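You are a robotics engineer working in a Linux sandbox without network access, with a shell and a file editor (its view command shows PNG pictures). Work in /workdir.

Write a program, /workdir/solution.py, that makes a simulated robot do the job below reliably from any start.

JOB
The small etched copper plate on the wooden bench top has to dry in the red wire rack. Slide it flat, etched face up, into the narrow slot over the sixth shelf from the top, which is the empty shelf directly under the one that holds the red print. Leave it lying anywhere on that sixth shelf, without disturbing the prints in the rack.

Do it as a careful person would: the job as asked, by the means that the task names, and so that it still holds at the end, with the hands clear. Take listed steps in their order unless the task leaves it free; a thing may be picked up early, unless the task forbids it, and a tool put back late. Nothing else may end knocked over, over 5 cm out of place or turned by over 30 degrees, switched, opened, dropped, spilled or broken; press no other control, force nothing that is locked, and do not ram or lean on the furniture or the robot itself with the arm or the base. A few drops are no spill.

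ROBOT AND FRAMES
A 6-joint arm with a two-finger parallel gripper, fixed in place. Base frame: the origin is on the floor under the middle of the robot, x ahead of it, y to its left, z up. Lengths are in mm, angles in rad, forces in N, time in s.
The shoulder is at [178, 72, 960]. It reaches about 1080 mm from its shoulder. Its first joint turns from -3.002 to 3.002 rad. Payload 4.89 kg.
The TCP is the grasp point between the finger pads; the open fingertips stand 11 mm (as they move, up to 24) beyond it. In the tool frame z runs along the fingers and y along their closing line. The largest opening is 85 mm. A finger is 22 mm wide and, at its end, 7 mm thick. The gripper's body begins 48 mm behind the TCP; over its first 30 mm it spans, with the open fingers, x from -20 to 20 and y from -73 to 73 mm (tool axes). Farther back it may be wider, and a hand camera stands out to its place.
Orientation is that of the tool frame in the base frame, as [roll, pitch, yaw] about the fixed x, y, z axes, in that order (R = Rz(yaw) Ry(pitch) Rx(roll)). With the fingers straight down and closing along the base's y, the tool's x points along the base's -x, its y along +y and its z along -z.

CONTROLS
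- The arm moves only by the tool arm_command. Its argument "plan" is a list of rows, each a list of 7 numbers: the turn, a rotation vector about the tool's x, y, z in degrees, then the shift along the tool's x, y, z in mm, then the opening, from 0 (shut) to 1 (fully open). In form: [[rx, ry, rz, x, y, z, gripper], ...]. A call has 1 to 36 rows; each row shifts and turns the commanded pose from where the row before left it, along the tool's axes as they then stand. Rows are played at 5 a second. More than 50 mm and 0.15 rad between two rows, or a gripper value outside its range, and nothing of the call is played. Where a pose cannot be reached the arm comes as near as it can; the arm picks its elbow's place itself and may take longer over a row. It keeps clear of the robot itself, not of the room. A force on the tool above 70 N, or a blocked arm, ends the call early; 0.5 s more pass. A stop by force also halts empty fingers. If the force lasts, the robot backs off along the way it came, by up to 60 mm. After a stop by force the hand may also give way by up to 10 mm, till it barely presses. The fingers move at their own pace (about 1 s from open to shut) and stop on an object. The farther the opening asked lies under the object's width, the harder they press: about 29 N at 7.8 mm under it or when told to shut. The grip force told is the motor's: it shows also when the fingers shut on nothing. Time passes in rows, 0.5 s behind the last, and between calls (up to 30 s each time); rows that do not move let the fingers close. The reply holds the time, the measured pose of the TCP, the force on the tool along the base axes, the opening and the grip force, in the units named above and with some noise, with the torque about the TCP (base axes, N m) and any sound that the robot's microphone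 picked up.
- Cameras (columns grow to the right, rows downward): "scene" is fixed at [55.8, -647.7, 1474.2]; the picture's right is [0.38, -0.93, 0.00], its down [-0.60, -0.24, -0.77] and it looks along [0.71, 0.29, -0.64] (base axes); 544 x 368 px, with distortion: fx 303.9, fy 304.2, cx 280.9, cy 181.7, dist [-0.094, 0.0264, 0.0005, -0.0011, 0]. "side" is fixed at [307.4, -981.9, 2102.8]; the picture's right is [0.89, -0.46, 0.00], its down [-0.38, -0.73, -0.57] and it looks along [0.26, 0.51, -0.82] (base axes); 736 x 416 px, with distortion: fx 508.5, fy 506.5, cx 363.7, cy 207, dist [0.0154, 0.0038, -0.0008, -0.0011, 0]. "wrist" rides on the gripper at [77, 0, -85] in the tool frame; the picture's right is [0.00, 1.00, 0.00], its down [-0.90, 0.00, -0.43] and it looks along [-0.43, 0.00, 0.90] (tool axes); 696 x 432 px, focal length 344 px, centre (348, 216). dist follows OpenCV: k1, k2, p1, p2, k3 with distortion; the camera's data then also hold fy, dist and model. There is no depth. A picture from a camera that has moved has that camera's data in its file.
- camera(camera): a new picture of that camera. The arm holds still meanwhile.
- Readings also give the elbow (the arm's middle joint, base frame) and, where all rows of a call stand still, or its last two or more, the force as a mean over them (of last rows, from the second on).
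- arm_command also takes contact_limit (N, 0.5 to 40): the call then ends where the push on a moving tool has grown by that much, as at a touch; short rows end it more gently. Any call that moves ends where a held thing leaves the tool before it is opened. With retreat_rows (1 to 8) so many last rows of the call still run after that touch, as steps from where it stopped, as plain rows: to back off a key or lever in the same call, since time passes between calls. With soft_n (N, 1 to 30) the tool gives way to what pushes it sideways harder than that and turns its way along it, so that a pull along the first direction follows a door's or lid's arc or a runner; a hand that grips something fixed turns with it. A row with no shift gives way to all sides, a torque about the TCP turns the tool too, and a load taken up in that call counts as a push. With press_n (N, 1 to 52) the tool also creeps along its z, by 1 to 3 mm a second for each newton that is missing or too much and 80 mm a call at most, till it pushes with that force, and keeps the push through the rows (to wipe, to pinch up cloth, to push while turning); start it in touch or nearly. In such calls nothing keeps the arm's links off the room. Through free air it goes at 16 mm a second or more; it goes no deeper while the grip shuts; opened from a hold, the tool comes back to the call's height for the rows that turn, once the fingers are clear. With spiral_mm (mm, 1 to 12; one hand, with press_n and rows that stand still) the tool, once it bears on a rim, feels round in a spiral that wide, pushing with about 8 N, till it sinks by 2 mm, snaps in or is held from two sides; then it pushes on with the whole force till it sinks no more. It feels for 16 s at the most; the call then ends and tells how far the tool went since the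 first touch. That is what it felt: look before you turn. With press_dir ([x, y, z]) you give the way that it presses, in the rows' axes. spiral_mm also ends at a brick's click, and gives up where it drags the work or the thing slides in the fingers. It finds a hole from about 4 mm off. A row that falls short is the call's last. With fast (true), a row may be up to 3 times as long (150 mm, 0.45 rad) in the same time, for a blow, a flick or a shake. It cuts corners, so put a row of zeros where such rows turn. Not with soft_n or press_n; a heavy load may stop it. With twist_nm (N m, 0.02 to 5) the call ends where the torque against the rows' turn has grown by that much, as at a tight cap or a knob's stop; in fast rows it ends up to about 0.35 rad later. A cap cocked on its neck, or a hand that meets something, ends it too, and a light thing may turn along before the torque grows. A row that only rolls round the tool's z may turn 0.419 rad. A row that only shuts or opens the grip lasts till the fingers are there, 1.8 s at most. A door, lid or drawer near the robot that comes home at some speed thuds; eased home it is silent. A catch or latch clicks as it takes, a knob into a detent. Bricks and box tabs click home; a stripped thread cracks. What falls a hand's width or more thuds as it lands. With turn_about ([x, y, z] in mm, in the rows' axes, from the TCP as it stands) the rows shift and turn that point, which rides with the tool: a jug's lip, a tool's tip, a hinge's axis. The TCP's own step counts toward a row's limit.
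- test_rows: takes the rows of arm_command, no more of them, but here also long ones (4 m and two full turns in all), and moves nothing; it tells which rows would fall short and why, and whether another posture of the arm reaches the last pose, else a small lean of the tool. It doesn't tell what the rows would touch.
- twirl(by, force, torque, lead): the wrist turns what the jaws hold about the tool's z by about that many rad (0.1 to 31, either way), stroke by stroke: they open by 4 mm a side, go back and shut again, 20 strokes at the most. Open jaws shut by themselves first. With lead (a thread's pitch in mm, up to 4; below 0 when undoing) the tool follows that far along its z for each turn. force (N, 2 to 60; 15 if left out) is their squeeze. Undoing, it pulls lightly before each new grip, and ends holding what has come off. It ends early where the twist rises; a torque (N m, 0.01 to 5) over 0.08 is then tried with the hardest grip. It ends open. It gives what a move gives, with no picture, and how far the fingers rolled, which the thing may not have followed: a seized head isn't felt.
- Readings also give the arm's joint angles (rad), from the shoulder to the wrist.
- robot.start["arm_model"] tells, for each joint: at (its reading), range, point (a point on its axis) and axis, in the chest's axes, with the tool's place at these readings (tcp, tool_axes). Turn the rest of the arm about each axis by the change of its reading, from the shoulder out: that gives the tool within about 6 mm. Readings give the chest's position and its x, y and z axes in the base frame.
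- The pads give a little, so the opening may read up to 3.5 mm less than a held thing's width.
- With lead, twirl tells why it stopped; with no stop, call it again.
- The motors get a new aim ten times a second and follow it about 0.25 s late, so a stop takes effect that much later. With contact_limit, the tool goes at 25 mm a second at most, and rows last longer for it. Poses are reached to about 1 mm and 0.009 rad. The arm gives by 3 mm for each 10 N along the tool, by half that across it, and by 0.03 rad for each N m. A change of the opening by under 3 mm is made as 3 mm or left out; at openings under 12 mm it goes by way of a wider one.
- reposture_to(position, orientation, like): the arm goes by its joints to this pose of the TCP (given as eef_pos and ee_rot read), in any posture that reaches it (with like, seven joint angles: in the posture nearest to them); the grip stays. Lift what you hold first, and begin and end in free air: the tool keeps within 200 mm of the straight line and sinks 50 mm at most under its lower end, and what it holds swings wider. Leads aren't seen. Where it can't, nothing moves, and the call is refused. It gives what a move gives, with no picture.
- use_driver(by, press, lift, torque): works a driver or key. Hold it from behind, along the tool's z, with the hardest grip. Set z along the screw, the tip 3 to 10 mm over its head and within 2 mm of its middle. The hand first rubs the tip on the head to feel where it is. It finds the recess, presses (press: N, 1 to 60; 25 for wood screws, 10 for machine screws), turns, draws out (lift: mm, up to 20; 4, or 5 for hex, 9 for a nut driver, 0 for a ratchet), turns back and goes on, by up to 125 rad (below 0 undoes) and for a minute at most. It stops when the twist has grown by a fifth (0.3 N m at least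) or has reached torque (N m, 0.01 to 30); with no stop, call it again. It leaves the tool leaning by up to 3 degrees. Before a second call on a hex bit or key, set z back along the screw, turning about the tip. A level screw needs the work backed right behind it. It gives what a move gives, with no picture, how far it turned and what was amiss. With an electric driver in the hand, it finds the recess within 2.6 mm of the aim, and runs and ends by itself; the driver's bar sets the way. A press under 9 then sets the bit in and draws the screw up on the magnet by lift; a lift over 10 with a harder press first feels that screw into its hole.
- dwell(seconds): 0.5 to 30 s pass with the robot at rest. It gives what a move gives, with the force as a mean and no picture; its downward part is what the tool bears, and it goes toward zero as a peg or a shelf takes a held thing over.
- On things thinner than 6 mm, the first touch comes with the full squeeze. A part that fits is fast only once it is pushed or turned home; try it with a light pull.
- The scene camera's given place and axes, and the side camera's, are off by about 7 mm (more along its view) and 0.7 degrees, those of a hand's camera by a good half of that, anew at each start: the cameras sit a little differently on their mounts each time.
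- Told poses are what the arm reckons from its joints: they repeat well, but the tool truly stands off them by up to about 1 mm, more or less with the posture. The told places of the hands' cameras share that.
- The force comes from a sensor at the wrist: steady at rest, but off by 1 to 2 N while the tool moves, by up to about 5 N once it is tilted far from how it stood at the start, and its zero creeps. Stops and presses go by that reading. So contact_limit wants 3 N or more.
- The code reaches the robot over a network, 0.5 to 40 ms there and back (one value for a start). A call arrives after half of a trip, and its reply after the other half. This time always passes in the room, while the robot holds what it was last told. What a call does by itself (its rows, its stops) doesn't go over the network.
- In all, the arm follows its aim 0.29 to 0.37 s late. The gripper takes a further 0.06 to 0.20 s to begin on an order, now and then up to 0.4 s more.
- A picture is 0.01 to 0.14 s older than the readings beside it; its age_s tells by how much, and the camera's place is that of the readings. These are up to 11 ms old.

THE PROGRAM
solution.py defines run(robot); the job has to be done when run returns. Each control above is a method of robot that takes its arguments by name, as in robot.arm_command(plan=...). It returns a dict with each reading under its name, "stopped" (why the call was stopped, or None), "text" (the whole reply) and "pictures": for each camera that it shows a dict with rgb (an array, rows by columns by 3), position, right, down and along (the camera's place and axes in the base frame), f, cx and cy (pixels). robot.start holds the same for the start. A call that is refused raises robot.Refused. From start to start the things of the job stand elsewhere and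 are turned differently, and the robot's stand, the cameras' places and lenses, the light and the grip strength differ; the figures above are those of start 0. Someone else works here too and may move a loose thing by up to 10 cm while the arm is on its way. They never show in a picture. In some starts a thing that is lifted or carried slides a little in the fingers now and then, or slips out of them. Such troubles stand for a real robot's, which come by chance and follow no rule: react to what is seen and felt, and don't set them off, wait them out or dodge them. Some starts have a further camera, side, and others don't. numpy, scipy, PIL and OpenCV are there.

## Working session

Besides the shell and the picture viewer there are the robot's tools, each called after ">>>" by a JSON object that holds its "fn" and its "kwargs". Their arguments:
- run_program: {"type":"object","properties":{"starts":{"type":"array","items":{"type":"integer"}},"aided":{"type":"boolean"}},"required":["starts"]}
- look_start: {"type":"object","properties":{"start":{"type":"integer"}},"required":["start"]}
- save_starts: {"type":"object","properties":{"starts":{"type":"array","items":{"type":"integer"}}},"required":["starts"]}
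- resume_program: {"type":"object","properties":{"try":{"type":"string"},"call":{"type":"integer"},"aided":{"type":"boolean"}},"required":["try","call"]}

Start 0 reads:
time: 0.0
eef_pos: [433.2, -355.1, 1222.9]
ee_rot: [3.142, 0.0, -3.14]
contact_force: [0.0, 0.0, 0.0]
wrist_torque: [0.0, 0.0, 0.0]
grip_width: 85.1
finger_force: 0.0
joint angles: [-1.025, 0.033, 0.0, 1.332, 1.365, 1.571, -1.025]
elbow: [72.9, -8.0, 1385.0]
chest position: [-0.1, 0.1, 960.2]
chest axes: [[1.0, 0.0004, 0.0], [-0.0004, 1.0, 0.0], [0.0, 0.0, 1.0]]
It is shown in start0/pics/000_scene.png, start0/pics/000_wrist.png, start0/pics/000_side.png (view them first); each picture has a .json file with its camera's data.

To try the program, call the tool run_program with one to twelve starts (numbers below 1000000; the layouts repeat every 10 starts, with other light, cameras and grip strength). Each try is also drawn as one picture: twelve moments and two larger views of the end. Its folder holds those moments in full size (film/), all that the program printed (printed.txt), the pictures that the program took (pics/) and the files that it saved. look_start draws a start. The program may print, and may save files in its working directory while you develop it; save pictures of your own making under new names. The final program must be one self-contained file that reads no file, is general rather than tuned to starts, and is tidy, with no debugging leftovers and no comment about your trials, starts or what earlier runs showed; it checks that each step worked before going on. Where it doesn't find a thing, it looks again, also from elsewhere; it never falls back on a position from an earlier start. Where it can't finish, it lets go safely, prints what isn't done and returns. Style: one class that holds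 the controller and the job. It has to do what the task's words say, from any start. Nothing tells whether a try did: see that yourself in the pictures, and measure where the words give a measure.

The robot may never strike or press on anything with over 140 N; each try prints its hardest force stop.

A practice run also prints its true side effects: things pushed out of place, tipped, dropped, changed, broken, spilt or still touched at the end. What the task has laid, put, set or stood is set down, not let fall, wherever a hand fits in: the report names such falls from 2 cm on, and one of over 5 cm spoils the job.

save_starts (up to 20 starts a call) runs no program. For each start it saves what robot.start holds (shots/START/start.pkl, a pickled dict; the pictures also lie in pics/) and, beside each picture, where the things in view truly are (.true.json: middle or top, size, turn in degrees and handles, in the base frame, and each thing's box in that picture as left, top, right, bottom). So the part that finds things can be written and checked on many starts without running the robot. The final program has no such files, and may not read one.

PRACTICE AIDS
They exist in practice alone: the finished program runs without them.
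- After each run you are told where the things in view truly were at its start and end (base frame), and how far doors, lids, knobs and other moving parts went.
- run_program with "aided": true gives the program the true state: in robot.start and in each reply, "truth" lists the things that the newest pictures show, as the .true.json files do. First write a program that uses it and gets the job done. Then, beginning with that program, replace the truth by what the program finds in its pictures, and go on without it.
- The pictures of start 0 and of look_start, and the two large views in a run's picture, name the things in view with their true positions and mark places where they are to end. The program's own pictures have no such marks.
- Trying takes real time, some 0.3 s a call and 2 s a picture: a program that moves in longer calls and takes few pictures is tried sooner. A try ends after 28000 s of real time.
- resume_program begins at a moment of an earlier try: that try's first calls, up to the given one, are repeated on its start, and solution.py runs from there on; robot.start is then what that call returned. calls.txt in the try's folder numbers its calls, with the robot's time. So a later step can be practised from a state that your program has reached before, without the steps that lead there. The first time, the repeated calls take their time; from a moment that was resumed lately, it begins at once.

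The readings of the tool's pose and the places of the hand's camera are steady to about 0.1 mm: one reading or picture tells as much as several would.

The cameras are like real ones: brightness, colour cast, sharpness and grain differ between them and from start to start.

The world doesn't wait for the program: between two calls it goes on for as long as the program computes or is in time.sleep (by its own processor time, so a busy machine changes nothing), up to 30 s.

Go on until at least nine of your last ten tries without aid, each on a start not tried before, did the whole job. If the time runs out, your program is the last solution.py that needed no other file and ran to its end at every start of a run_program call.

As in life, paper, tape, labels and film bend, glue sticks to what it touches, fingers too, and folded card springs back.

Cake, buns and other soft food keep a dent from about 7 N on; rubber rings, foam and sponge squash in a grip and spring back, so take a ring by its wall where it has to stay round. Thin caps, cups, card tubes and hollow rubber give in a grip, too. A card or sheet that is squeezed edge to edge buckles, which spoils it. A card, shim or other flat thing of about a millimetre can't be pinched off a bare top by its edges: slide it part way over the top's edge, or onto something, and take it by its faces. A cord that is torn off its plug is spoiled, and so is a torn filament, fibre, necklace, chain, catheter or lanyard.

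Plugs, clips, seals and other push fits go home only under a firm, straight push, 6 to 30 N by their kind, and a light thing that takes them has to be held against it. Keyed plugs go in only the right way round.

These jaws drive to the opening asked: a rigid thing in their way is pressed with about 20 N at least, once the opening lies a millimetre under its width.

```bash
cd /workdir; ls -laR . | head -50; cat start0/pics/*.json
```

```text
.:
total 16
drwxr-xr-x  4 agent agent 4096 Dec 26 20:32 .
drwxr-xr-x 22 root  root  4096 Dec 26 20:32 ..
drwxr-xr-x  2 agent agent 4096 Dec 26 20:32 pics
drwxr-xr-x  3 agent agent 4096 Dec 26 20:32 start0

./pics:
total 8
drwxr-xr-x 2 agent agent 4096 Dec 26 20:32 .
drwxr-xr-x 4 agent agent 4096 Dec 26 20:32 ..

./start0:
total 12
drwxr-xr-x 3 agent agent 4096 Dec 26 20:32 .
drwxr-xr-x 4 agent agent 4096 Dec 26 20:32 ..
drwxr-xr-x 2 agent agent 4096 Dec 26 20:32 pics

./start0/pics:
total 1212
drwxr-xr-x 2 agent agent   4096 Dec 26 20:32 .
drwxr-xr-x 3 agent agent   4096 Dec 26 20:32 ..
-rw-r--r-- 1 agent agent    274 Jan  1  1970 000_scene.json
-rw-r--r-- 1 agent agent 292269 Jan  1  1970 000_scene.png
-rw-r--r-- 1 agent agent    274 Jan  1  1970 000_side.json
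-rw-r--r-- 1 agent agent 463647 Jan  1  1970 000_side.png
-rw-r--r-- 1 agent agent    195 Jan  1  1970 000_wrist.json
-rw-r--r-- 1 agent agent 458179 Jan  1  1970 000_wrist.png
{"position": [55.8, -647.7, 1474.2], "right": [0.3778, -0.9259, 0.0], "down": [-0.5951, -0.2429, -0.7661], "along": [0.7093, 0.2894, -0.6428], "f": 303.9, "cx": 280.9, "cy": 181.7, "fy": 304.2, "dist": [-0.094, 0.0264, 0.0005, -0.0011, 0], "model": "radial", "age_s": 0.084}{"position": [307.4, -981.9, 2102.8], "right": [0.8899, -0.4562, 0.0], "down": [-0.3753, -0.732, -0.5687], "along": [0.2594, 0.506, -0.8226], "f": 508.5, "cx": 363.7, "cy": 207.0, "fy": 506.5, "dist": [0.0154, 0.0038, -0.0008, -0.0011, 0], "model": "radial", "age_s": 0.128}{"position": [356.5, -354.7, 1307.6], "right": [-0.0001, 1.0, 0.0005], "down": [0.9026, -0.0001, 0.4303], "along": [0.4303, 0.0005, -0.9026], "f": 343.5, "cx": 348.0, "cy": 216.0, "age_s": 0.033}
```

View /workdir/start0/pics/000_scene.png

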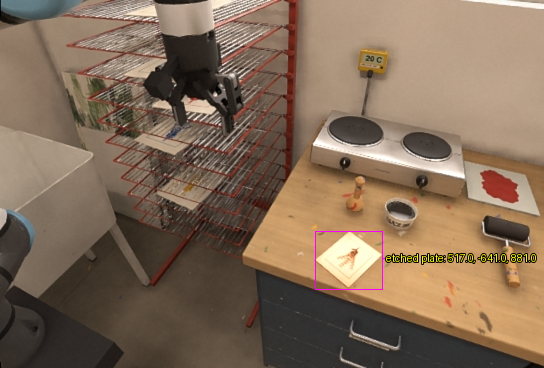

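View /workdir/start0/pics/000_wrist.png

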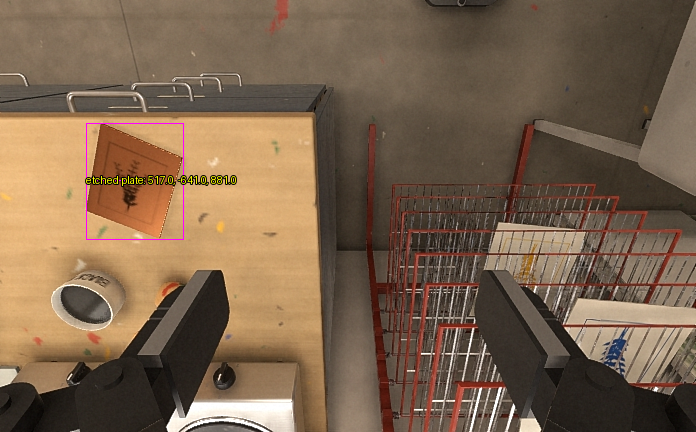

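View /workdir/start0/pics/000_side.png

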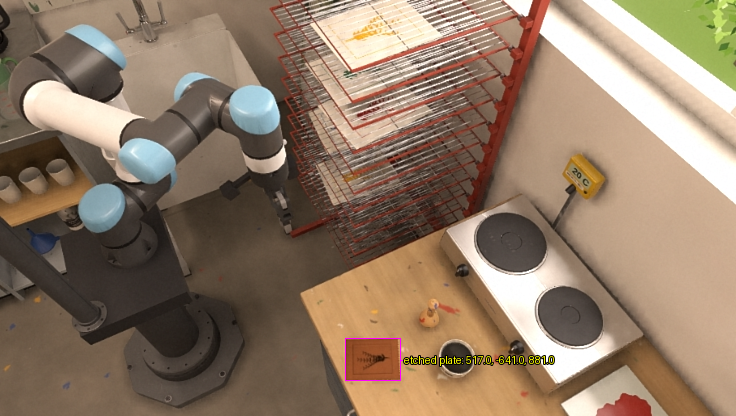

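>>> {"fn": "save_starts", "kwargs": {"starts": [0,1,2,3,4,5,6,7,8,9,10,11,12,13,14,15,16,17,18,19]}}

```text
shots/0: start.pkl, pics/000_scene.true.json, pics/000_wrist.true.json, pics/000_side.true.json
shots/1: start.pkl, pics/000_scene.true.json, pics/000_wrist.true.json, pics/000_side.true.json
shots/2: start.pkl, pics/000_scene.true.json, pics/000_wrist.true.json, pics/000_side.true.json
shots/3: start.pkl, pics/000_scene.true.json, pics/000_wrist.true.json, pics/000_side.true.json
shots/4: start.pkl, pics/000_scene.true.json, pics/000_wrist.true.json, pics/000_side.true.json
shots/5: start.pkl, pics/000_scene.true.json, pics/000_wrist.true.json, pics/000_side.true.json
shots/6: start.pkl, pics/000_scene.true.json, pics/000_wrist.true.json, pics/000_side.true.json
shots/7: start.pkl, pics/000_scene.true.json, pics/000_wrist.true.json, pics/000_side.true.json
shots/8: start.pkl, pics/000_scene.true.json, pics/000_wrist.true.json, pics/000_side.true.json
shots/9: start.pkl, pics/000_scene.true.json, pics/000_wrist.true.json, pics/000_side.true.json
shots/10: start.pkl, pics/000_scene.true.json, pics/000_wrist.true.json, pics/000_side.true.json
shots/11: start.pkl, pics/000_scene.true.json, pics/000_wrist.true.json, pics/000_side.true.json
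shots/12: start.pkl, pics/000_scene.true.json, pics/000_wrist.true.json, pics/000_side.true.json
shots/13: start.pkl, pics/000_scene.true.json, pics/000_wrist.true.json, pics/000_side.true.json
shots/14: start.pkl, pics/000_scene.true.json, pics/000_wrist.true.json, pics/000_side.true.json
shots/15: start.pkl, pics/000_scene.true.json, pics/000_wrist.true.json, pics/000_side.true.json
shots/16: start.pkl, pics/000_scene.true.json, pics/000_wrist.true.json, pics/000_side.true.json
shots/17: start.pkl, pics/000_scene.true.json, pics/000_wrist.true.json, pics/000_side.true.json
shots/18: start.pkl, pics/000_scene.true.json, pics/000_wrist.true.json, pics/000_side.true.json
shots/19: start.pkl, pics/000_scene.true.json, pics/000_wrist.true.json, pics/000_side.true.json
```

>>> {"fn": "look_start", "kwargs": {"start": 1}}

```text
time: 0.0
eef_pos: [442.4, 90.4, 1161.5]
ee_rot: [-3.142, 0.0, -3.14]
contact_force: [0.0, 0.0, 0.0]
wrist_torque: [0.0, 0.0, 0.0]
grip_width: 85.2
finger_force: 0.1
joint angles: [-0.117, -0.29, 0.0, 1.768, 1.478, 1.571, -0.117]
elbow: [-60.0, 21.0, 1367.0]
chest position: [-0.2, -0.0, 960.1]
chest axes: [[1.0, 0.0004, 0.0], [-0.0004, 1.0, 0.0], [0.0, 0.0, 1.0]]
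pictures: runs/002_start1/pics/000_scene.png, runs/002_start1/pics/000_wrist.png, runs/002_start1/pics/000_side.png
```

```bash
cd /workdir; ls shots/0/pics; cat shots/0/pics/*.true.json; python3 -c "
import pickle
d=pickle.load(open('shots/0/start.pkl','rb'))
for k,v in d.items():
    if k=='pictures':
        for c,p in v.items(): print(c,{a:(b if a!='rgb' else b.shape) for a,b in p.items()})
    else: print(k,repr(v))
"; nproc; free -g; python3 -V; python3 -c "import cv2,scipy,numpy;print(cv2.__version__,scipy.__version__,numpy.__version__)"; pip list 2>/dev/null
```

```text
000_scene.json
000_scene.png
000_scene.true.json
000_side.json
000_side.png
000_side.true.json
000_wrist.json
000_wrist.png
000_wrist.true.json
{"time_s": 0.0, "things": [{"name": "etched plate", "centre": [517.0, -641.0, 881.0], "size": [100.0, 130.0, 3.0], "yaw": 64.0, "tilt": 0, "foot_top_z": [880.0, 883.0], "box": [315, 231, 382, 289]}]}{"time_s": 0.0, "things": [{"name": "etched plate", "centre": [517.0, -641.0, 881.0], "size": [100.0, 130.0, 3.0], "yaw": 64.0, "tilt": 0, "foot_top_z": [880.0, 883.0], "box": [345, 338, 400, 380]}]}{"time_s": 0.0, "things": [{"name": "etched plate", "centre": [517.0, -641.0, 881.0], "size": [100.0, 130.0, 3.0], "yaw": 64.0, "tilt": 0, "foot_top_z": [880.0, 883.0], "box": [86, 123, 183, 239]}]}stopped None
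text 'time: 0.0\neef_pos: [433.2, -355.1, 1222.9]\nee_rot: [3.142, 0.0, -3.14]\ncontact_force: [0.0, 0.0, 0.0]\nwrist_torque: [0.0, 0.0, 0.0]\ngrip_width: 85.1\nfinger_force: 0.0\njoint angles: [-1.025, 0.033, 0.0, 1.332, 1.365, 1.571, -1.025]\nelbow: [72.9, -8.0, 1385.0]\nchest position: [-0.1, 0.1, 960.2]\nchest axes: [[1.0, 0.0004, 0.0], [-0.0004, 1.0, 0.0], [0.0, 0.0, 1.0]]'
time 0.0
eef_pos [433.2, -355.1, 1222.9]
ee_rot [3.142, 0.0, -3.14]
contact_force [0.0, 0.0, 0.0]
wrist_torque [0.0, 0.0, 0.0]
grip_width 85.1
finger_force 0.0
joint angles [-1.025, 0.033, 0.0, 1.332, 1.365, 1.571, -1.025]
elbow [72.9, -8.0, 1385.0]
chest position [-0.1, 0.1, 960.2]
chest axes [[1.0, 0.0004, 0.0], [-0.0004, 1.0, 0.0], [0.0, 0.0, 1.0]]
scene {'position': array([  55.8, -647.7, 1474.2]), 'right': array([ 0.3778, -0.9259,  0.    ]), 'down': array([-0.5951, -0.2429, -0.7661]), 'along': array([ 0.7093,  0.2894, -0.6428]), 'f': 303.9, 'cx': 280.9, 'cy': 181.7, 'fy': 304.2, 'dist': array([-0.094 ,  0.0264,  0.0005, -0.0011,  0.    ]), 'model': 'radial', 'age_s': 0.084, 'rgb': (368, 544, 3)}
wrist {'position': array([ 356.5, -354.7, 1307.6]), 'right': array([-1.e-04,  1.e+00,  5.e-04]), 'down': array([ 9.026e-01, -1.000e-04,  4.303e-01]), 'along': array([ 4.303e-01,  5.000e-04, -9.026e-01]), 'f': 343.5, 'cx': 348.0, 'cy': 216.0, 'age_s': 0.033, 'rgb': (432, 696, 3)}
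side {'position': array([ 307.4, -981.9, 2102.8]), 'right': array([ 0.8899, -0.4562,  0.    ]), 'down': array([-0.3753, -0.732 , -0.5687]), 'along': array([ 0.2594,  0.506 , -0.8226]), 'f': 508.5, 'cx': 363.7, 'cy': 207.0, 'fy': 506.5, 'dist': array([ 0.0154,  0.0038, -0.0008, -0.0011,  0.    ]), 'model': 'radial', 'age_s': 0.128, 'rgb': (416, 736, 3)}
arm_model {'at': [-1.02433, 0.03264, 0.0, 1.33169, 1.36415, 1.57027, -1.02503], 'range': [[-2.96706, 2.96706], [-1.65806, 1.95477], [0.0, 0.0], [0.03491, 2.86234], [-1.15192, 4.76475], [-2.96706, 2.96706], [-3.05433, 3.05433]], 'point': [[60.0, 0.0, 0.0], [177.9, 71.7, 0.0], [177.9, 71.7, 0.0], [73.2, -8.2, 424.8], [272.6, -336.0, 505.1], [381.1, -270.0, 505.1], [433.1, -355.4, 405.1]], 'axis': [[0.0, 0.0, 1.0], [0.8544, 0.5196, 0.0], [0.0, 0.0, 0.0], [0.8544, 0.5196, 0.0], [-0.8544, -0.5196, 0.0], [-0.5196, 0.8544, 0.0001], [0.0003, 0.0003, -1.0]], 'slides': [False, False, False, False, False, False, False], 'tcp': [433.1, -355.4, 263.1], 'tool_axes': [[-1.0, -0.0007, -0.0003], [-0.0007, 1.0, 0.0003], [0.0003, 0.0003, -1.0]]}
2
               total        used        free      shared  buff/cache   available
Mem:               3           0           3           0           0           3
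Swap:              0           0           0
Python 3.13.15
4.12.0 1.16.1 2.3.5
```

View /workdir/runs/002_start1/pics/000_scene.png

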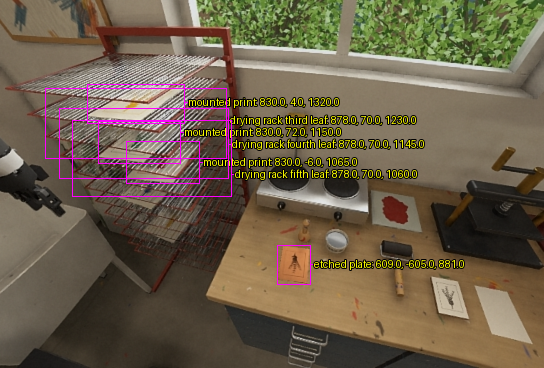

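```bash
cd /workdir; python3 -c "
import pickle,json,glob
for s in range(20):
    d=pickle.load(open(f'shots/{s}/start.pkl','rb'))
    print('---',s,d['eef_pos'],d['ee_rot'],d['joint angles'],d['chest position'],list(d['pictures']), d['pictures']['scene']['position'], d['pictures']['wrist']['f'], d['pictures']['wrist']['rgb'].shape, d['arm_model']['point'][0])
    seen={}
    for f in glob.glob(f'shots/{s}/pics/*.true.json'):
        for t in json.load(open(f))['things']:
            t.pop('box');seen[t['name']+str(t['centre'])]=t
    for t in seen.values(): print('   ',list(t.values()))
"
cat > montage.py <<'E'
import sys
from PIL import Image
def montage(files,out,cols=2,scale=1):
    ims=[Image.open(f).convert('RGB') for f in files]
    if scale!=1: ims=[i.resize((int(i.width*scale),int(i.height*scale)),Image.LANCZOS) for i in ims]
    w=max(i.width for i in ims);h=max(i.height for i in ims)
    rows=(len(ims)+cols-1)//cols
    M=Image.new('RGB',(w*cols,h*rows))
    for k,i in enumerate(ims): M.paste(i,((k%cols)*w,(k//cols)*h))
    M.save(out)
if __name__=='__main__':
    montage(sys.argv[4:],sys.argv[1],int(sys.argv[2]),float(sys.argv[3]))
E
python3 montage.py pics/scene_all.png 3 1 shots/{0,1,2,3,4,5,6,7,8,9}/pics/000_scene.png
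python3 montage.py pics/wrist_all.png 3 0.9 shots/{0,1,2,3,4,5,6,7,8,9}/pics/000_wrist.png
```

```text
--- 0 [433.2, -355.1, 1222.9] [3.142, 0.0, -3.14] [-1.025, 0.033, 0.0, 1.332, 1.365, 1.571, -1.025] [-0.1, 0.1, 960.2] ['scene', 'wrist', 'side'] [  55.8 -647.7 1474.2] 343.5 (432, 696, 3) [60.0, 0.0, 0.0]
    ['etched plate', [517.0, -641.0, 881.0], [100.0, 130.0, 3.0], 64.0, 0, [880.0, 883.0]]
--- 1 [442.4, 90.4, 1161.5] [-3.142, 0.0, -3.14] [-0.117, -0.29, 0.0, 1.768, 1.478, 1.571, -0.117] [-0.2, -0.0, 960.1] ['scene', 'wrist', 'side'] [ 225.8 -648.5 1633.9] 343.5 (432, 696, 3) [60.0, 0.0, 0.0]Traceback (most recent call last):
  File "<string>", line 9, in <module>
    t.pop('box');seen[t['name']+str(t['centre'])]=t
    ~~~~~^^^^^^^
KeyError: 'box'
```

View /workdir/pics/scene_all.png

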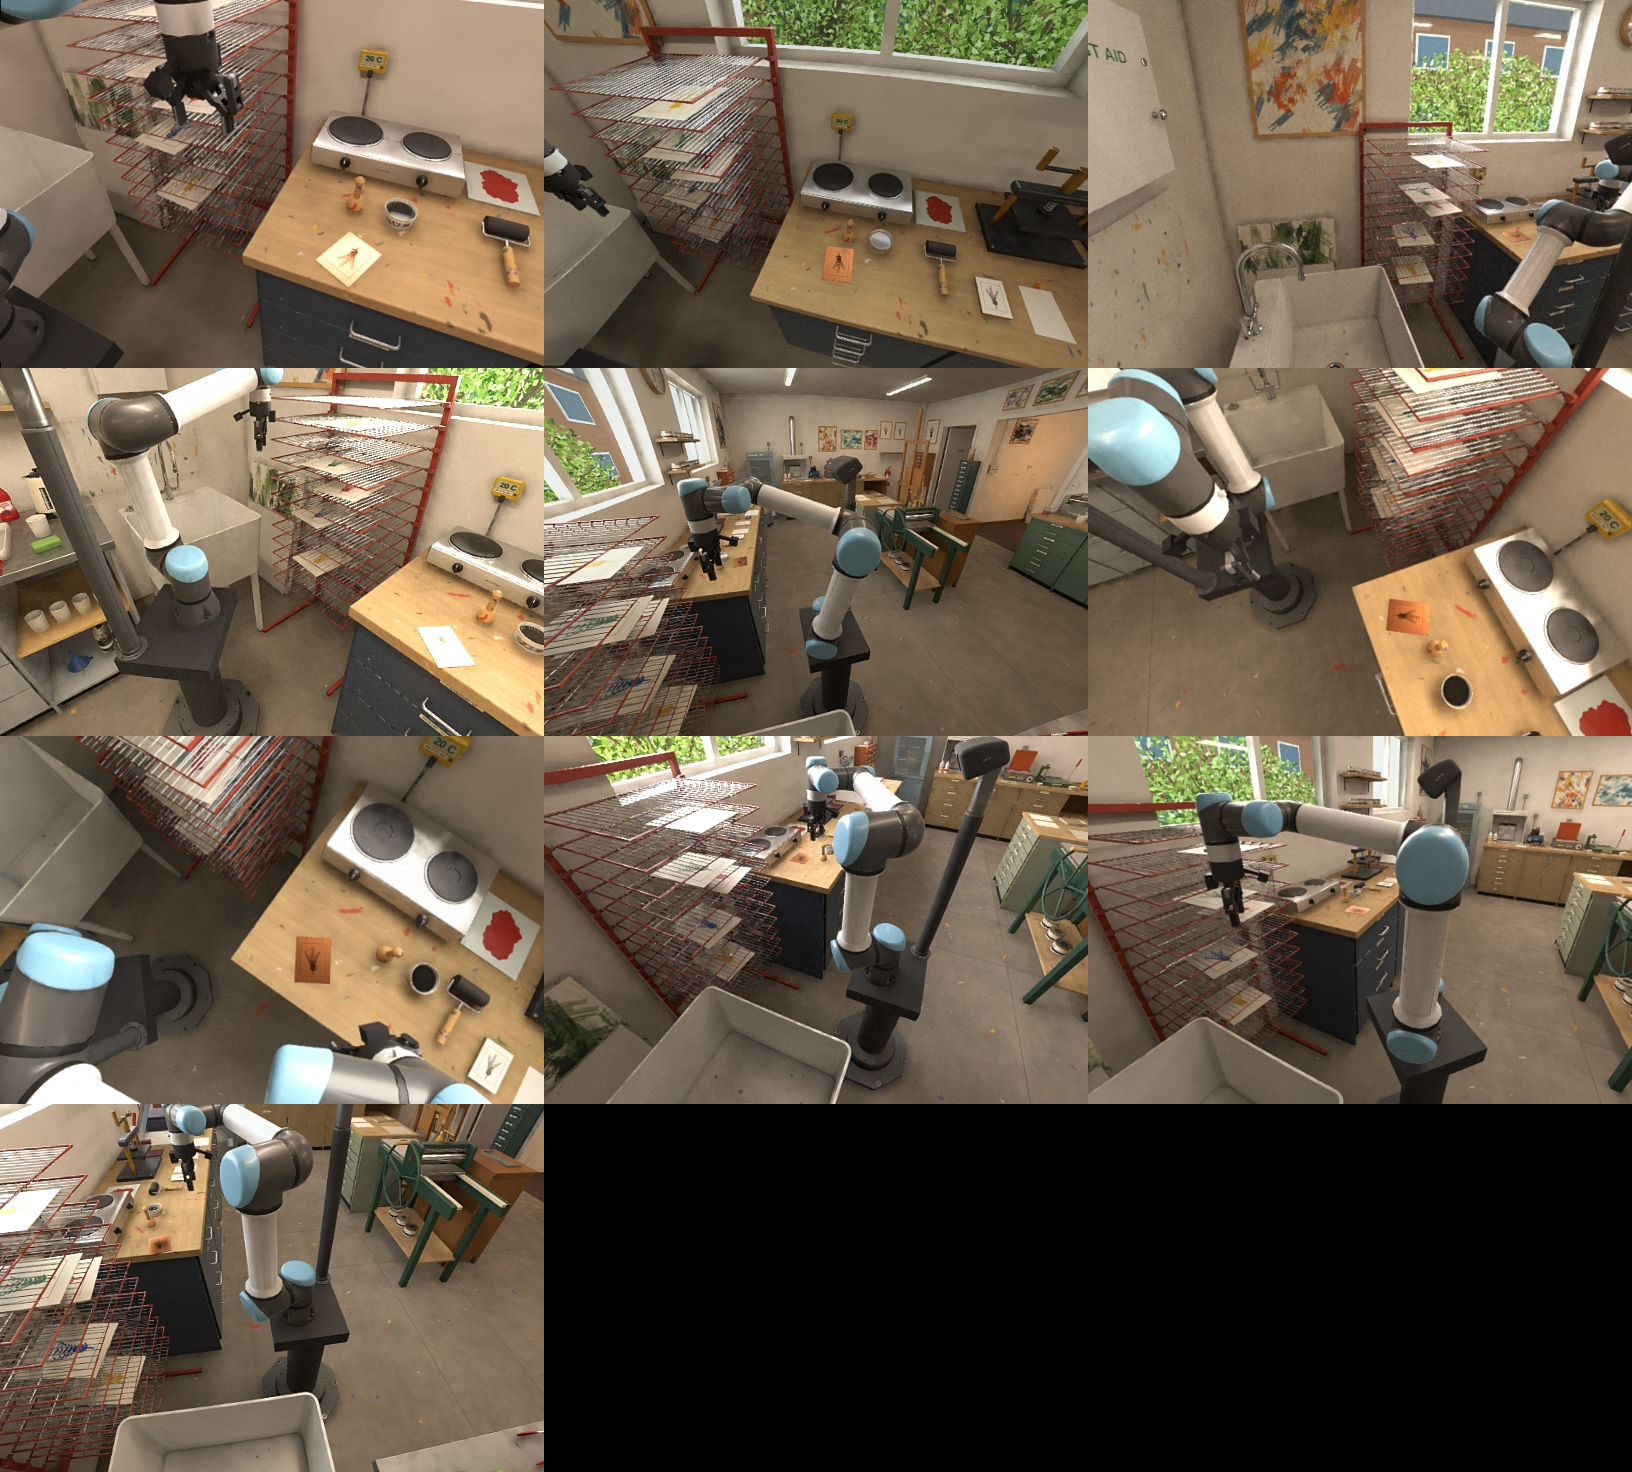

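View /workdir/pics/wrist_all.png

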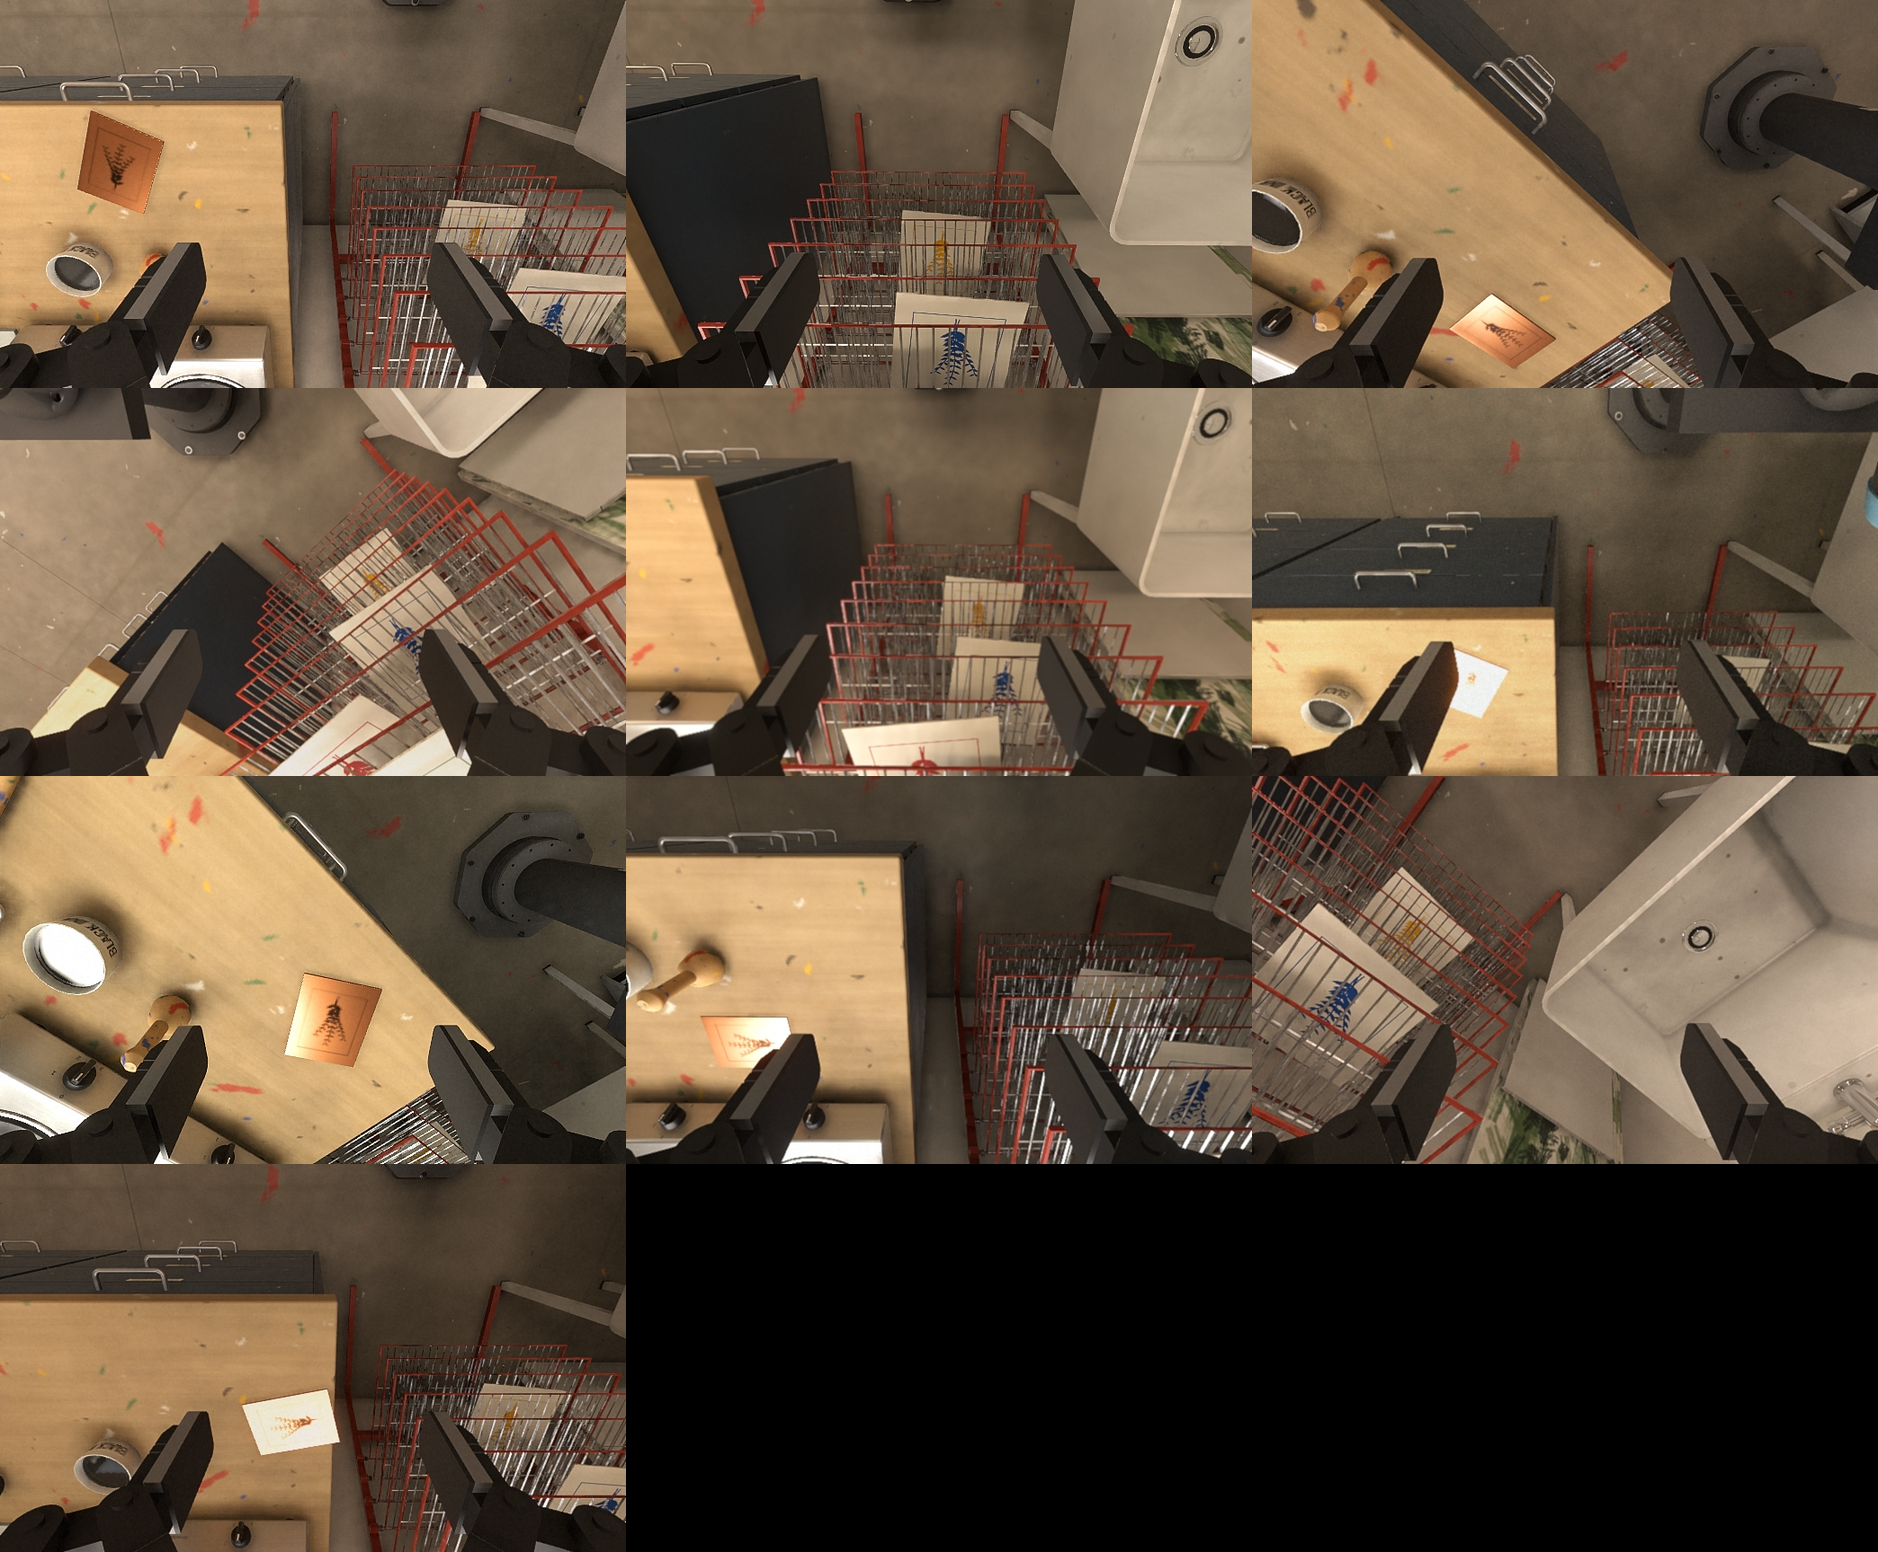

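```bash
cd /workdir; python3 -c "
import pickle,json,glob
for s in range(20):
    d=pickle.load(open(f'shots/{s}/start.pkl','rb'))
    print('---',s,d['eef_pos'],d['ee_rot'],d['joint angles'],d['chest position'],list(d['pictures']), d['pictures']['scene']['position'], d['pictures']['wrist']['f'], d['pictures']['wrist']['rgb'].shape, d['arm_model']['point'][0])
    seen={}
    for f in glob.glob(f'shots/{s}/pics/*.true.json'):
        for t in json.load(open(f))['things']:
            t.pop('box',0);seen[t['name']+str(t.get('centre'))]=t
    for t in seen.values(): 
       if s<10 or 'plate' in t['name']: print('   ',list(t.values()))
"; cat shots/1/pics/000_scene.true.json

```

```text
--- 0 [433.2, -355.1, 1222.9] [3.142, 0.0, -3.14] [-1.025, 0.033, 0.0, 1.332, 1.365, 1.571, -1.025] [-0.1, 0.1, 960.2] ['scene', 'wrist', 'side'] [  55.8 -647.7 1474.2] 343.5 (432, 696, 3) [60.0, 0.0, 0.0]
    ['etched plate', [517.0, -641.0, 881.0], [100.0, 130.0, 3.0], 64.0, 0, [880.0, 883.0]]
--- 1 [442.4, 90.4, 1161.5] [-3.142, 0.0, -3.14] [-0.117, -0.29, 0.0, 1.768, 1.478, 1.571, -0.117] [-0.2, -0.0, 960.1] ['scene', 'wrist', 'side'] [ 225.8 -648.5 1633.9] 343.5 (432, 696, 3) [60.0, 0.0, 0.0]
    ['etched plate', [609.0, -605.0, 881.0], [100.0, 130.0, 3.0], 96.0, 0, [880.0, 883.0]]
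    ['mounted print', [830.0, 72.0, 1150.0], [200.0, 260.0, 3.0], -87.0, 0, [1149.0, 1152.0]]
    ['mounted print', [830.0, -6.0, 1065.0], [200.0, 260.0, 3.0], -83.0, 0, [1064.0, 1067.0]]
    ['mounted print', [830.0, 4.0, 1320.0], [200.0, 260.0, 3.0], -88.0, 0, [1319.0, 1322.0]]
    ['drying rack fourth leaf', [878.0, 70.0, 1145.0], [[670.0, 70.0, 1145.0]], 'turns', [0.0, 1.0, 0.0], [1090.0, 70.0, 1145.0], -0.0, [0.0, 40.0]]
    ['drying rack third leaf', [878.0, 70.0, 1230.0], [[670.0, 70.0, 1230.0]], 'turns', [0.0, 1.0, 0.0], [1090.0, 70.0, 1230.0], -0.0, [0.0, 40.0]]
    ['drying rack fifth leaf', [878.0, 70.0, 1060.0], [[670.0, 70.0, 1060.0]], 'turns', [0.0, 1.0, 0.0], [1090.0, 70.0, 1060.0], -0.0, [0.0, 40.0]]
--- 2 [-149.5, -761.1, 1138.5] [-3.141, 0.003, 3.138] [-2.011, 0.808, 0.0, 0.433, 1.239, 1.567, -2.007] [0.1, -0.1, 960.1] ['scene', 'wrist', 'side'] [ 224.2  643.5 1636.9] 343.5 (432, 696, 3) [60.0, 0.0, 0.0]
    ['etched plate', [172.0, -853.0, 881.0], [100.0, 130.0, 3.0], -46.0, 0, [880.0, 883.0]]
    ['drying rack sixth leaf top', [700.0, -601.0, 979.0], [480.0, 380.0], -135.0]
    ['ink dauber', [35.0, -1011.0, 934.0], [50.0, 50.0, 108.0], -135.0, 0, [880.0, 988.0]]
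    ['black ink pot', [-49.0, -1096.0, 900.0], [84.0, 84.0, 40.0], -135.0, 0, [880.0, 920.0]]
--- 3 [231.7, 413.1, 1251.7] [-3.141, -0.002, -3.14] [0.873, -0.115, 0.0, 1.396, 1.281, 1.569, 0.871] [-0.1, 0.0, 960.1] ['scene', 'wrist', 'side'] [ 399.5 -643.1 1475.1] 343.5 (432, 696, 3) [60.0, 0.0, 0.0]
    ['etched plate', [789.0, -148.0, 881.0], [100.0, 130.0, 3.0], -173.0, 0, [880.0, 883.0]]
    ['drying rack sixth leaf top', [566.0, 594.0, 979.0], [480.0, 380.0], -45.0]
    ['mounted print', [536.0, 567.0, 1150.0], [200.0, 260.0, 3.0], -42.0, 0, [1149.0, 1152.0]]
    ['mounted print', [585.0, 519.0, 1320.0], [200.0, 260.0, 3.0], -43.0, 0, [1319.0, 1322.0]]
    ['drying rack third leaf', [571.0, 600.0, 1230.0], [[424.0, 453.0, 1230.0]], 'turns', [-0.71, 0.71, 0.0], [721.0, 750.0, 1230.0], -0.0, [0.0, 40.0]]
    ['drying rack second leaf', [571.0, 600.0, 1315.0], [[424.0, 453.0, 1315.0]], 'turns', [-0.71, 0.71, 0.0], [721.0, 750.0, 1315.0], -0.0, [0.0, 40.0]]
    ['drying rack fourth leaf', [571.0, 600.0, 1145.0], [[424.0, 453.0, 1145.0]], 'turns', [-0.71, 0.71, 0.0], [721.0, 750.0, 1145.0], -0.0, [0.0, 40.0]]
    ['drying rack first leaf', [571.0, 600.0, 1400.0], [[424.0, 453.0, 1400.0]], 'turns', [-0.71, 0.71, 0.0], [721.0, 750.0, 1400.0], -0.0, [0.0, 40.0]]
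    ['mounted print', [592.0, 512.0, 1065.0], [200.0, 260.0, 3.0], -38.0, 0, [1064.0, 1067.0]]
    ['drying rack fifth leaf', [571.0, 600.0, 1060.0], [[424.0, 453.0, 1060.0]], 'turns', [-0.71, 0.71, 0.0], [721.0, 750.0, 1060.0], -0.0, [0.0, 40.0]]
--- 4 [452.2, 2.0, 1250.4] [3.14, 0.0, 3.142] [-0.344, -0.248, 0.0, 1.506, 1.258, 1.569, -0.346] [-0.0, 0.2, 959.9] ['scene', 'wrist', 'side'] [ 218.3  643.  1635.5] 343.5 (432, 696, 3) [60.0, 0.0, 0.0]
    ['etched plate', [524.0, -688.0, 881.0], [100.0, 130.0, 3.0], -173.0, 0, [880.0, 883.0]]
    ['drying rack sixth leaf top', [870.0, 70.0, 979.0], [480.0, 380.0], -90.0]
    ['mounted print', [830.0, 4.0, 1320.0], [200.0, 260.0, 3.0], -88.0, 0, [1319.0, 1322.0]]
    ['mounted print', [830.0, 72.0, 1150.0], [200.0, 260.0, 3.0], -87.0, 0, [1149.0, 1152.0]]
    ['mounted print', [830.0, -6.0, 1065.0], [200.0, 260.0, 3.0], -83.0, 0, [1064.0, 1067.0]]
    ['drying rack third leaf', [878.0, 70.0, 1230.0], [[670.0, 70.0, 1230.0]], 'turns', [0.0, 1.0, 0.0], [1090.0, 70.0, 1230.0], -0.0, [0.0, 40.0]]
    ['drying rack second leaf', [878.0, 70.0, 1315.0], [[670.0, 70.0, 1315.0]], 'turns', [0.0, 1.0, 0.0], [1090.0, 70.0, 1315.0], -0.0, [0.0, 40.0]]
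    ['drying rack fourth leaf', [878.0, 70.0, 1145.0], [[670.0, 70.0, 1145.0]], 'turns', [0.0, 1.0, 0.0], [1090.0, 70.0, 1145.0], -0.0, [0.0, 40.0]]
--- 5 [244.9, -381.9, 1215.1] [3.14, 0.0, -3.14] [-1.442, -0.192, 0.0, 1.557, 1.365, 1.571, -1.443] [-0.1, -0.1, 959.8] ['scene', 'wrist', 'side'] [ 401.3 -646.4 1632.3] 343.5 (432, 696, 3) [60.0, 0.0, 0.0]
    ['etched plate', [566.0, -555.0, 881.0], [100.0, 130.0, 3.0], -118.0, 0, [880.0, 883.0]]
--- 6 [-115.3, -767.3, 1138.7] [3.141, 0.0, -3.142] [-1.967, 0.794, 0.0, 0.457, 1.251, 1.571, -1.967] [0.1, 0.2, 960.0] ['scene', 'wrist', 'side'] [  51.5 -650.3 1631.5] 343.5 (432, 696, 3) [60.0, 0.0, 0.0]
    ['etched plate', [49.0, -747.0, 881.0], [100.0, 130.0, 3.0], -103.0, 0, [880.0, 883.0]]
    ['ink dauber', [25.0, -950.0, 934.0], [50.0, 50.0, 108.0], -135.0, 0, [880.0, 988.0]]
    ['black ink pot', [-60.0, -1035.0, 900.0], [84.0, 84.0, 40.0], -135.0, 0, [880.0, 920.0]]
    ['brayer', [-181.0, -1107.0, 893.0], [121.0, 170.0, 25.0], -135.0, 1, [880.0, 907.0]]
    ['right hot plate heat dial', [98.0, -1067.0, 923.0], [[99.0, -1068.0, 923.0]], 'turns', [-0.7, 0.7, 0.18], [105.0, -1074.0, 921.0], 210.0, [210.0, 0.0]]
--- 7 [470.0, -305.2, 1190.6] [3.141, 0.0, -3.141] [-0.906, 0.01, 0.0, 1.438, 1.449, 1.571, -0.906] [0.1, -0.1, 959.9] ['scene', 'wrist', 'side'] [  52.3  644.4 1634. ] 343.5 (432, 696, 3) [60.0, 0.0, 0.0]
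    ['etched plate', [708.0, -597.0, 881.0], [100.0, 130.0, 3.0], 179.0, 0, [880.0, 883.0]]
    ['drying rack sixth leaf top', [870.0, 70.0, 979.0], [480.0, 380.0], -90.0]
    ['ink dauber', [571.0, -620.0, 934.0], [50.0, 50.0, 108.0], -90.0, 0, [880.0, 988.0]]
--- 8 [530.4, -182.2, 1208.5] [3.141, 0.002, 3.141] [-0.639, -0.002, 0.0, 1.405, 1.405, 1.569, -0.637] [0.1, 0.0, 959.9] ['scene', 'wrist', 'side'] [ 397.6  492.9 1476.1] 343.5 (432, 696, 3) [60.0, 0.0, 0.0]
    ['etched plate', [10.0, -847.0, 881.0], [100.0, 130.0, 3.0], -133.0, 0, [880.0, 883.0]]
    ['drying rack sixth leaf top', [700.0, -601.0, 979.0], [480.0, 380.0], -135.0]
    ['mounted print', [673.0, -572.0, 1150.0], [200.0, 260.0, 3.0], -132.0, 0, [1149.0, 1152.0]]
--- 9 [405.9, -380.2, 1177.8] [-3.14, 0.0, 3.141] [-1.096, 0.012, 0.0, 1.47, 1.484, 1.571, -1.098] [0.1, 0.0, 959.9] ['scene', 'wrist', 'side'] [ 219.1  644.5 1633.5] 343.5 (432, 696, 3) [60.0, 0.0, 0.0]
    ['etched plate', [622.0, -414.0, 881.0], [100.0, 130.0, 3.0], -168.0, 0, [880.0, 883.0]]
    ['drying rack sixth leaf top', [870.0, 70.0, 979.0], [480.0, 380.0], -90.0]
    ['ink dauber', [690.0, -582.0, 934.0], [50.0, 50.0, 108.0], -90.0, 0, [880.0, 988.0]]
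--- 10 [471.6, -187.3, 1215.4] [-3.14, 0.002, -3.14] [-0.728, -0.126, 0.0, 1.503, 1.379, 1.571, -0.73] [0.0, -0.0, 960.3] ['scene', 'wrist', 'side'] [ 224.2  645.4 1634.2] 343.5 (432, 696, 3) [60.0, 0.0, 0.0]
    ['etched plate', [517.0, -641.0, 881.0], [100.0, 130.0, 3.0], 64.0, 0, [880.0, 883.0]]
--- 11 [514.3, 37.8, 1245.5] [-3.141, 0.0, -3.14] [-0.216, -0.099, 0.0, 1.4, 1.302, 1.571, -0.216] [0.2, 0.0, 960.2] ['scene', 'wrist', 'side'] [ 220.9  495.  1633.1] 343.5 (432, 696, 3) [60.0, 0.0, 0.0]
    ['etched plate', [609.0, -605.0, 881.0], [100.0, 130.0, 3.0], 96.0, 0, [880.0, 883.0]]
--- 12 [48.3, -471.9, 1200.0] [-3.141, 0.0, 3.142] [-1.883, -0.082, 0.0, 1.503, 1.421, 1.571, -1.883] [-0.0, -0.1, 959.9] ['scene', 'wrist', 'side'] [  52.8 -647.3 1472.4] 343.5 (432, 696, 3) [60.0, 0.0, 0.0]
    ['etched plate', [172.0, -854.0, 881.0], [100.0, 130.0, 3.0], -46.0, 0, [880.0, 883.0]]
--- 13 [508.0, -235.4, 1186.3] [-3.14, 0.0, 3.142] [-0.752, -0.005, 0.0, 1.466, 1.463, 1.571, -0.75] [-0.2, 0.0, 959.9] ['scene', 'wrist', 'side'] [  53.8  496.5 1633.2] 343.5 (432, 696, 3) [60.0, 0.0, 0.0]
    ['etched plate', [789.0, -148.0, 881.0], [100.0, 130.0, 3.0], -173.0, 0, [880.0, 883.0]]
--- 14 [543.9, 132.2, 1161.1] [-3.14, 0.002, -3.141] [-0.003, -0.019, 0.0, 1.545, 1.527, 1.573, -0.003] [-0.1, -0.1, 960.0] ['scene', 'wrist', 'side'] [ 223.8  492.4 1473.2] 343.5 (432, 696, 3) [60.0, 0.0, 0.0]
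    ['etched plate', [524.0, -688.0, 881.0], [100.0, 130.0, 3.0], -173.0, 0, [880.0, 883.0]]
--- 15 [474.1, 20.1, 1240.4] [-3.14, 0.002, -3.139] [-0.281, -0.202, 0.0, 1.499, 1.299, 1.573, -0.281] [-0.1, 0.2, 960.0] ['scene', 'wrist', 'side'] [  56.  -648.5 1634.1] 343.5 (432, 696, 3) [60.0, 0.0, 0.0]
    ['etched plate', [566.0, -555.0, 881.0], [100.0, 130.0, 3.0], -118.0, 0, [880.0, 883.0]]
--- 16 [479.8, -289.8, 1164.7] [-3.142, 0.0, -3.141] [-0.869, 0.002, 0.0, 1.513, 1.515, 1.571, -0.871] [-0.1, 0.1, 959.9] ['scene', 'wrist', 'side'] [  51.3 -647.1 1632. ] 343.5 (432, 696, 3) [60.0, 0.0, 0.0]
    ['etched plate', [49.0, -747.0, 881.0], [100.0, 130.0, 3.0], -103.0, 0, [880.0, 883.0]]
--- 17 [530.1, 210.2, 1178.3] [-3.141, 0.0, -3.141] [0.157, 0.016, 0.0, 1.464, 1.48, 1.571, 0.157] [-0.1, 0.0, 960.0] ['scene', 'wrist', 'side'] [  54.2  643.2 1637.8] 343.5 (432, 696, 3) [60.0, 0.0, 0.0]
    ['etched plate', [708.0, -597.0, 881.0], [100.0, 130.0, 3.0], 179.0, 0, [880.0, 883.0]]
--- 18 [-238.8, -738.1, 1138.5] [-3.141, 0.002, 3.14] [-2.124, 0.848, 0.0, 0.358, 1.206, 1.569, -2.124] [0.1, -0.0, 959.8] ['scene', 'wrist', 'side'] [ 403.   642.5 1638.2] 343.5 (432, 696, 3) [60.0, 0.0, 0.0]
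    ['etched plate', [10.0, -847.0, 881.0], [100.0, 130.0, 3.0], -133.0, 0, [880.0, 883.0]]
--- 19 [529.1, -53.6, 1161.3] [-3.14, 0.002, 3.141] [-0.401, -0.093, 0.0, 1.613, 1.522, 1.573, -0.401] [0.0, 0.1, 959.9] ['scene', 'wrist', 'side'] [ 220.7 -644.  1474. ] 343.5 (432, 696, 3) [60.0, 0.0, 0.0]
    ['etched plate', [622.0, -414.0, 881.0], [100.0, 130.0, 3.0], -168.0, 0, [880.0, 883.0]]
{"time_s": 0.0, "things": [{"name": "etched plate", "centre": [609.0, -605.0, 881.0], "size": [100.0, 130.0, 3.0], "yaw": 96.0, "tilt": 0, "foot_top_z": [880.0, 883.0], "box": [277, 245, 310, 284]}, {"name": "mounted print", "centre": [830.0, 72.0, 1150.0], "size": [200.0, 260.0, 3.0], "yaw": -87.0, "tilt": 0, "foot_top_z": [1149.0, 1152.0], "box": [98, 121, 180, 163]}, {"name": "mounted print", "centre": [830.0, -6.0, 1065.0], "size": [200.0, 260.0, 3.0], "yaw": -83.0, "tilt": 0, "foot_top_z": [1064.0, 1067.0], "box": [126, 141, 199, 183]}, {"name": "mounted print", "centre": [830.0, 4.0, 1320.0], "size": [200.0, 260.0, 3.0], "yaw": -88.0, "tilt": 0, "foot_top_z": [1319.0, 1322.0], "box": [87, 84, 184, 123]}, {"name": "drying rack fourth leaf", "centre": [878.0, 70.0, 1145.0], "handles": [[670.0, 70.0, 1145.0]], "moves": "turns", "axis": [0.0, 1.0, 0.0], "pivot": [1090.0, 70.0, 1145.0], "now": -0.0, "shut_open": [0.0, 40.0], "box": [59, 108, 228, 178]}, {"name": "drying rack third leaf", "centre": [878.0, 70.0, 1230.0], "handles": [[670.0, 70.0, 1230.0]], "moves": "turns", "axis": [0.0, 1.0, 0.0], "pivot": [1090.0, 70.0, 1230.0], "now": -0.0, "shut_open": [0.0, 40.0], "box": [45, 88, 226, 158]}, {"name": "drying rack fifth leaf", "centre": [878.0, 70.0, 1060.0], "handles": [[670.0, 70.0, 1060.0]], "moves": "turns", "axis": [0.0, 1.0, 0.0], "pivot": [1090.0, 70.0, 1060.0], "now": -0.0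, "shut_open": [0.0, 40.0], "box": [72, 120, 231, 196]}]}
```

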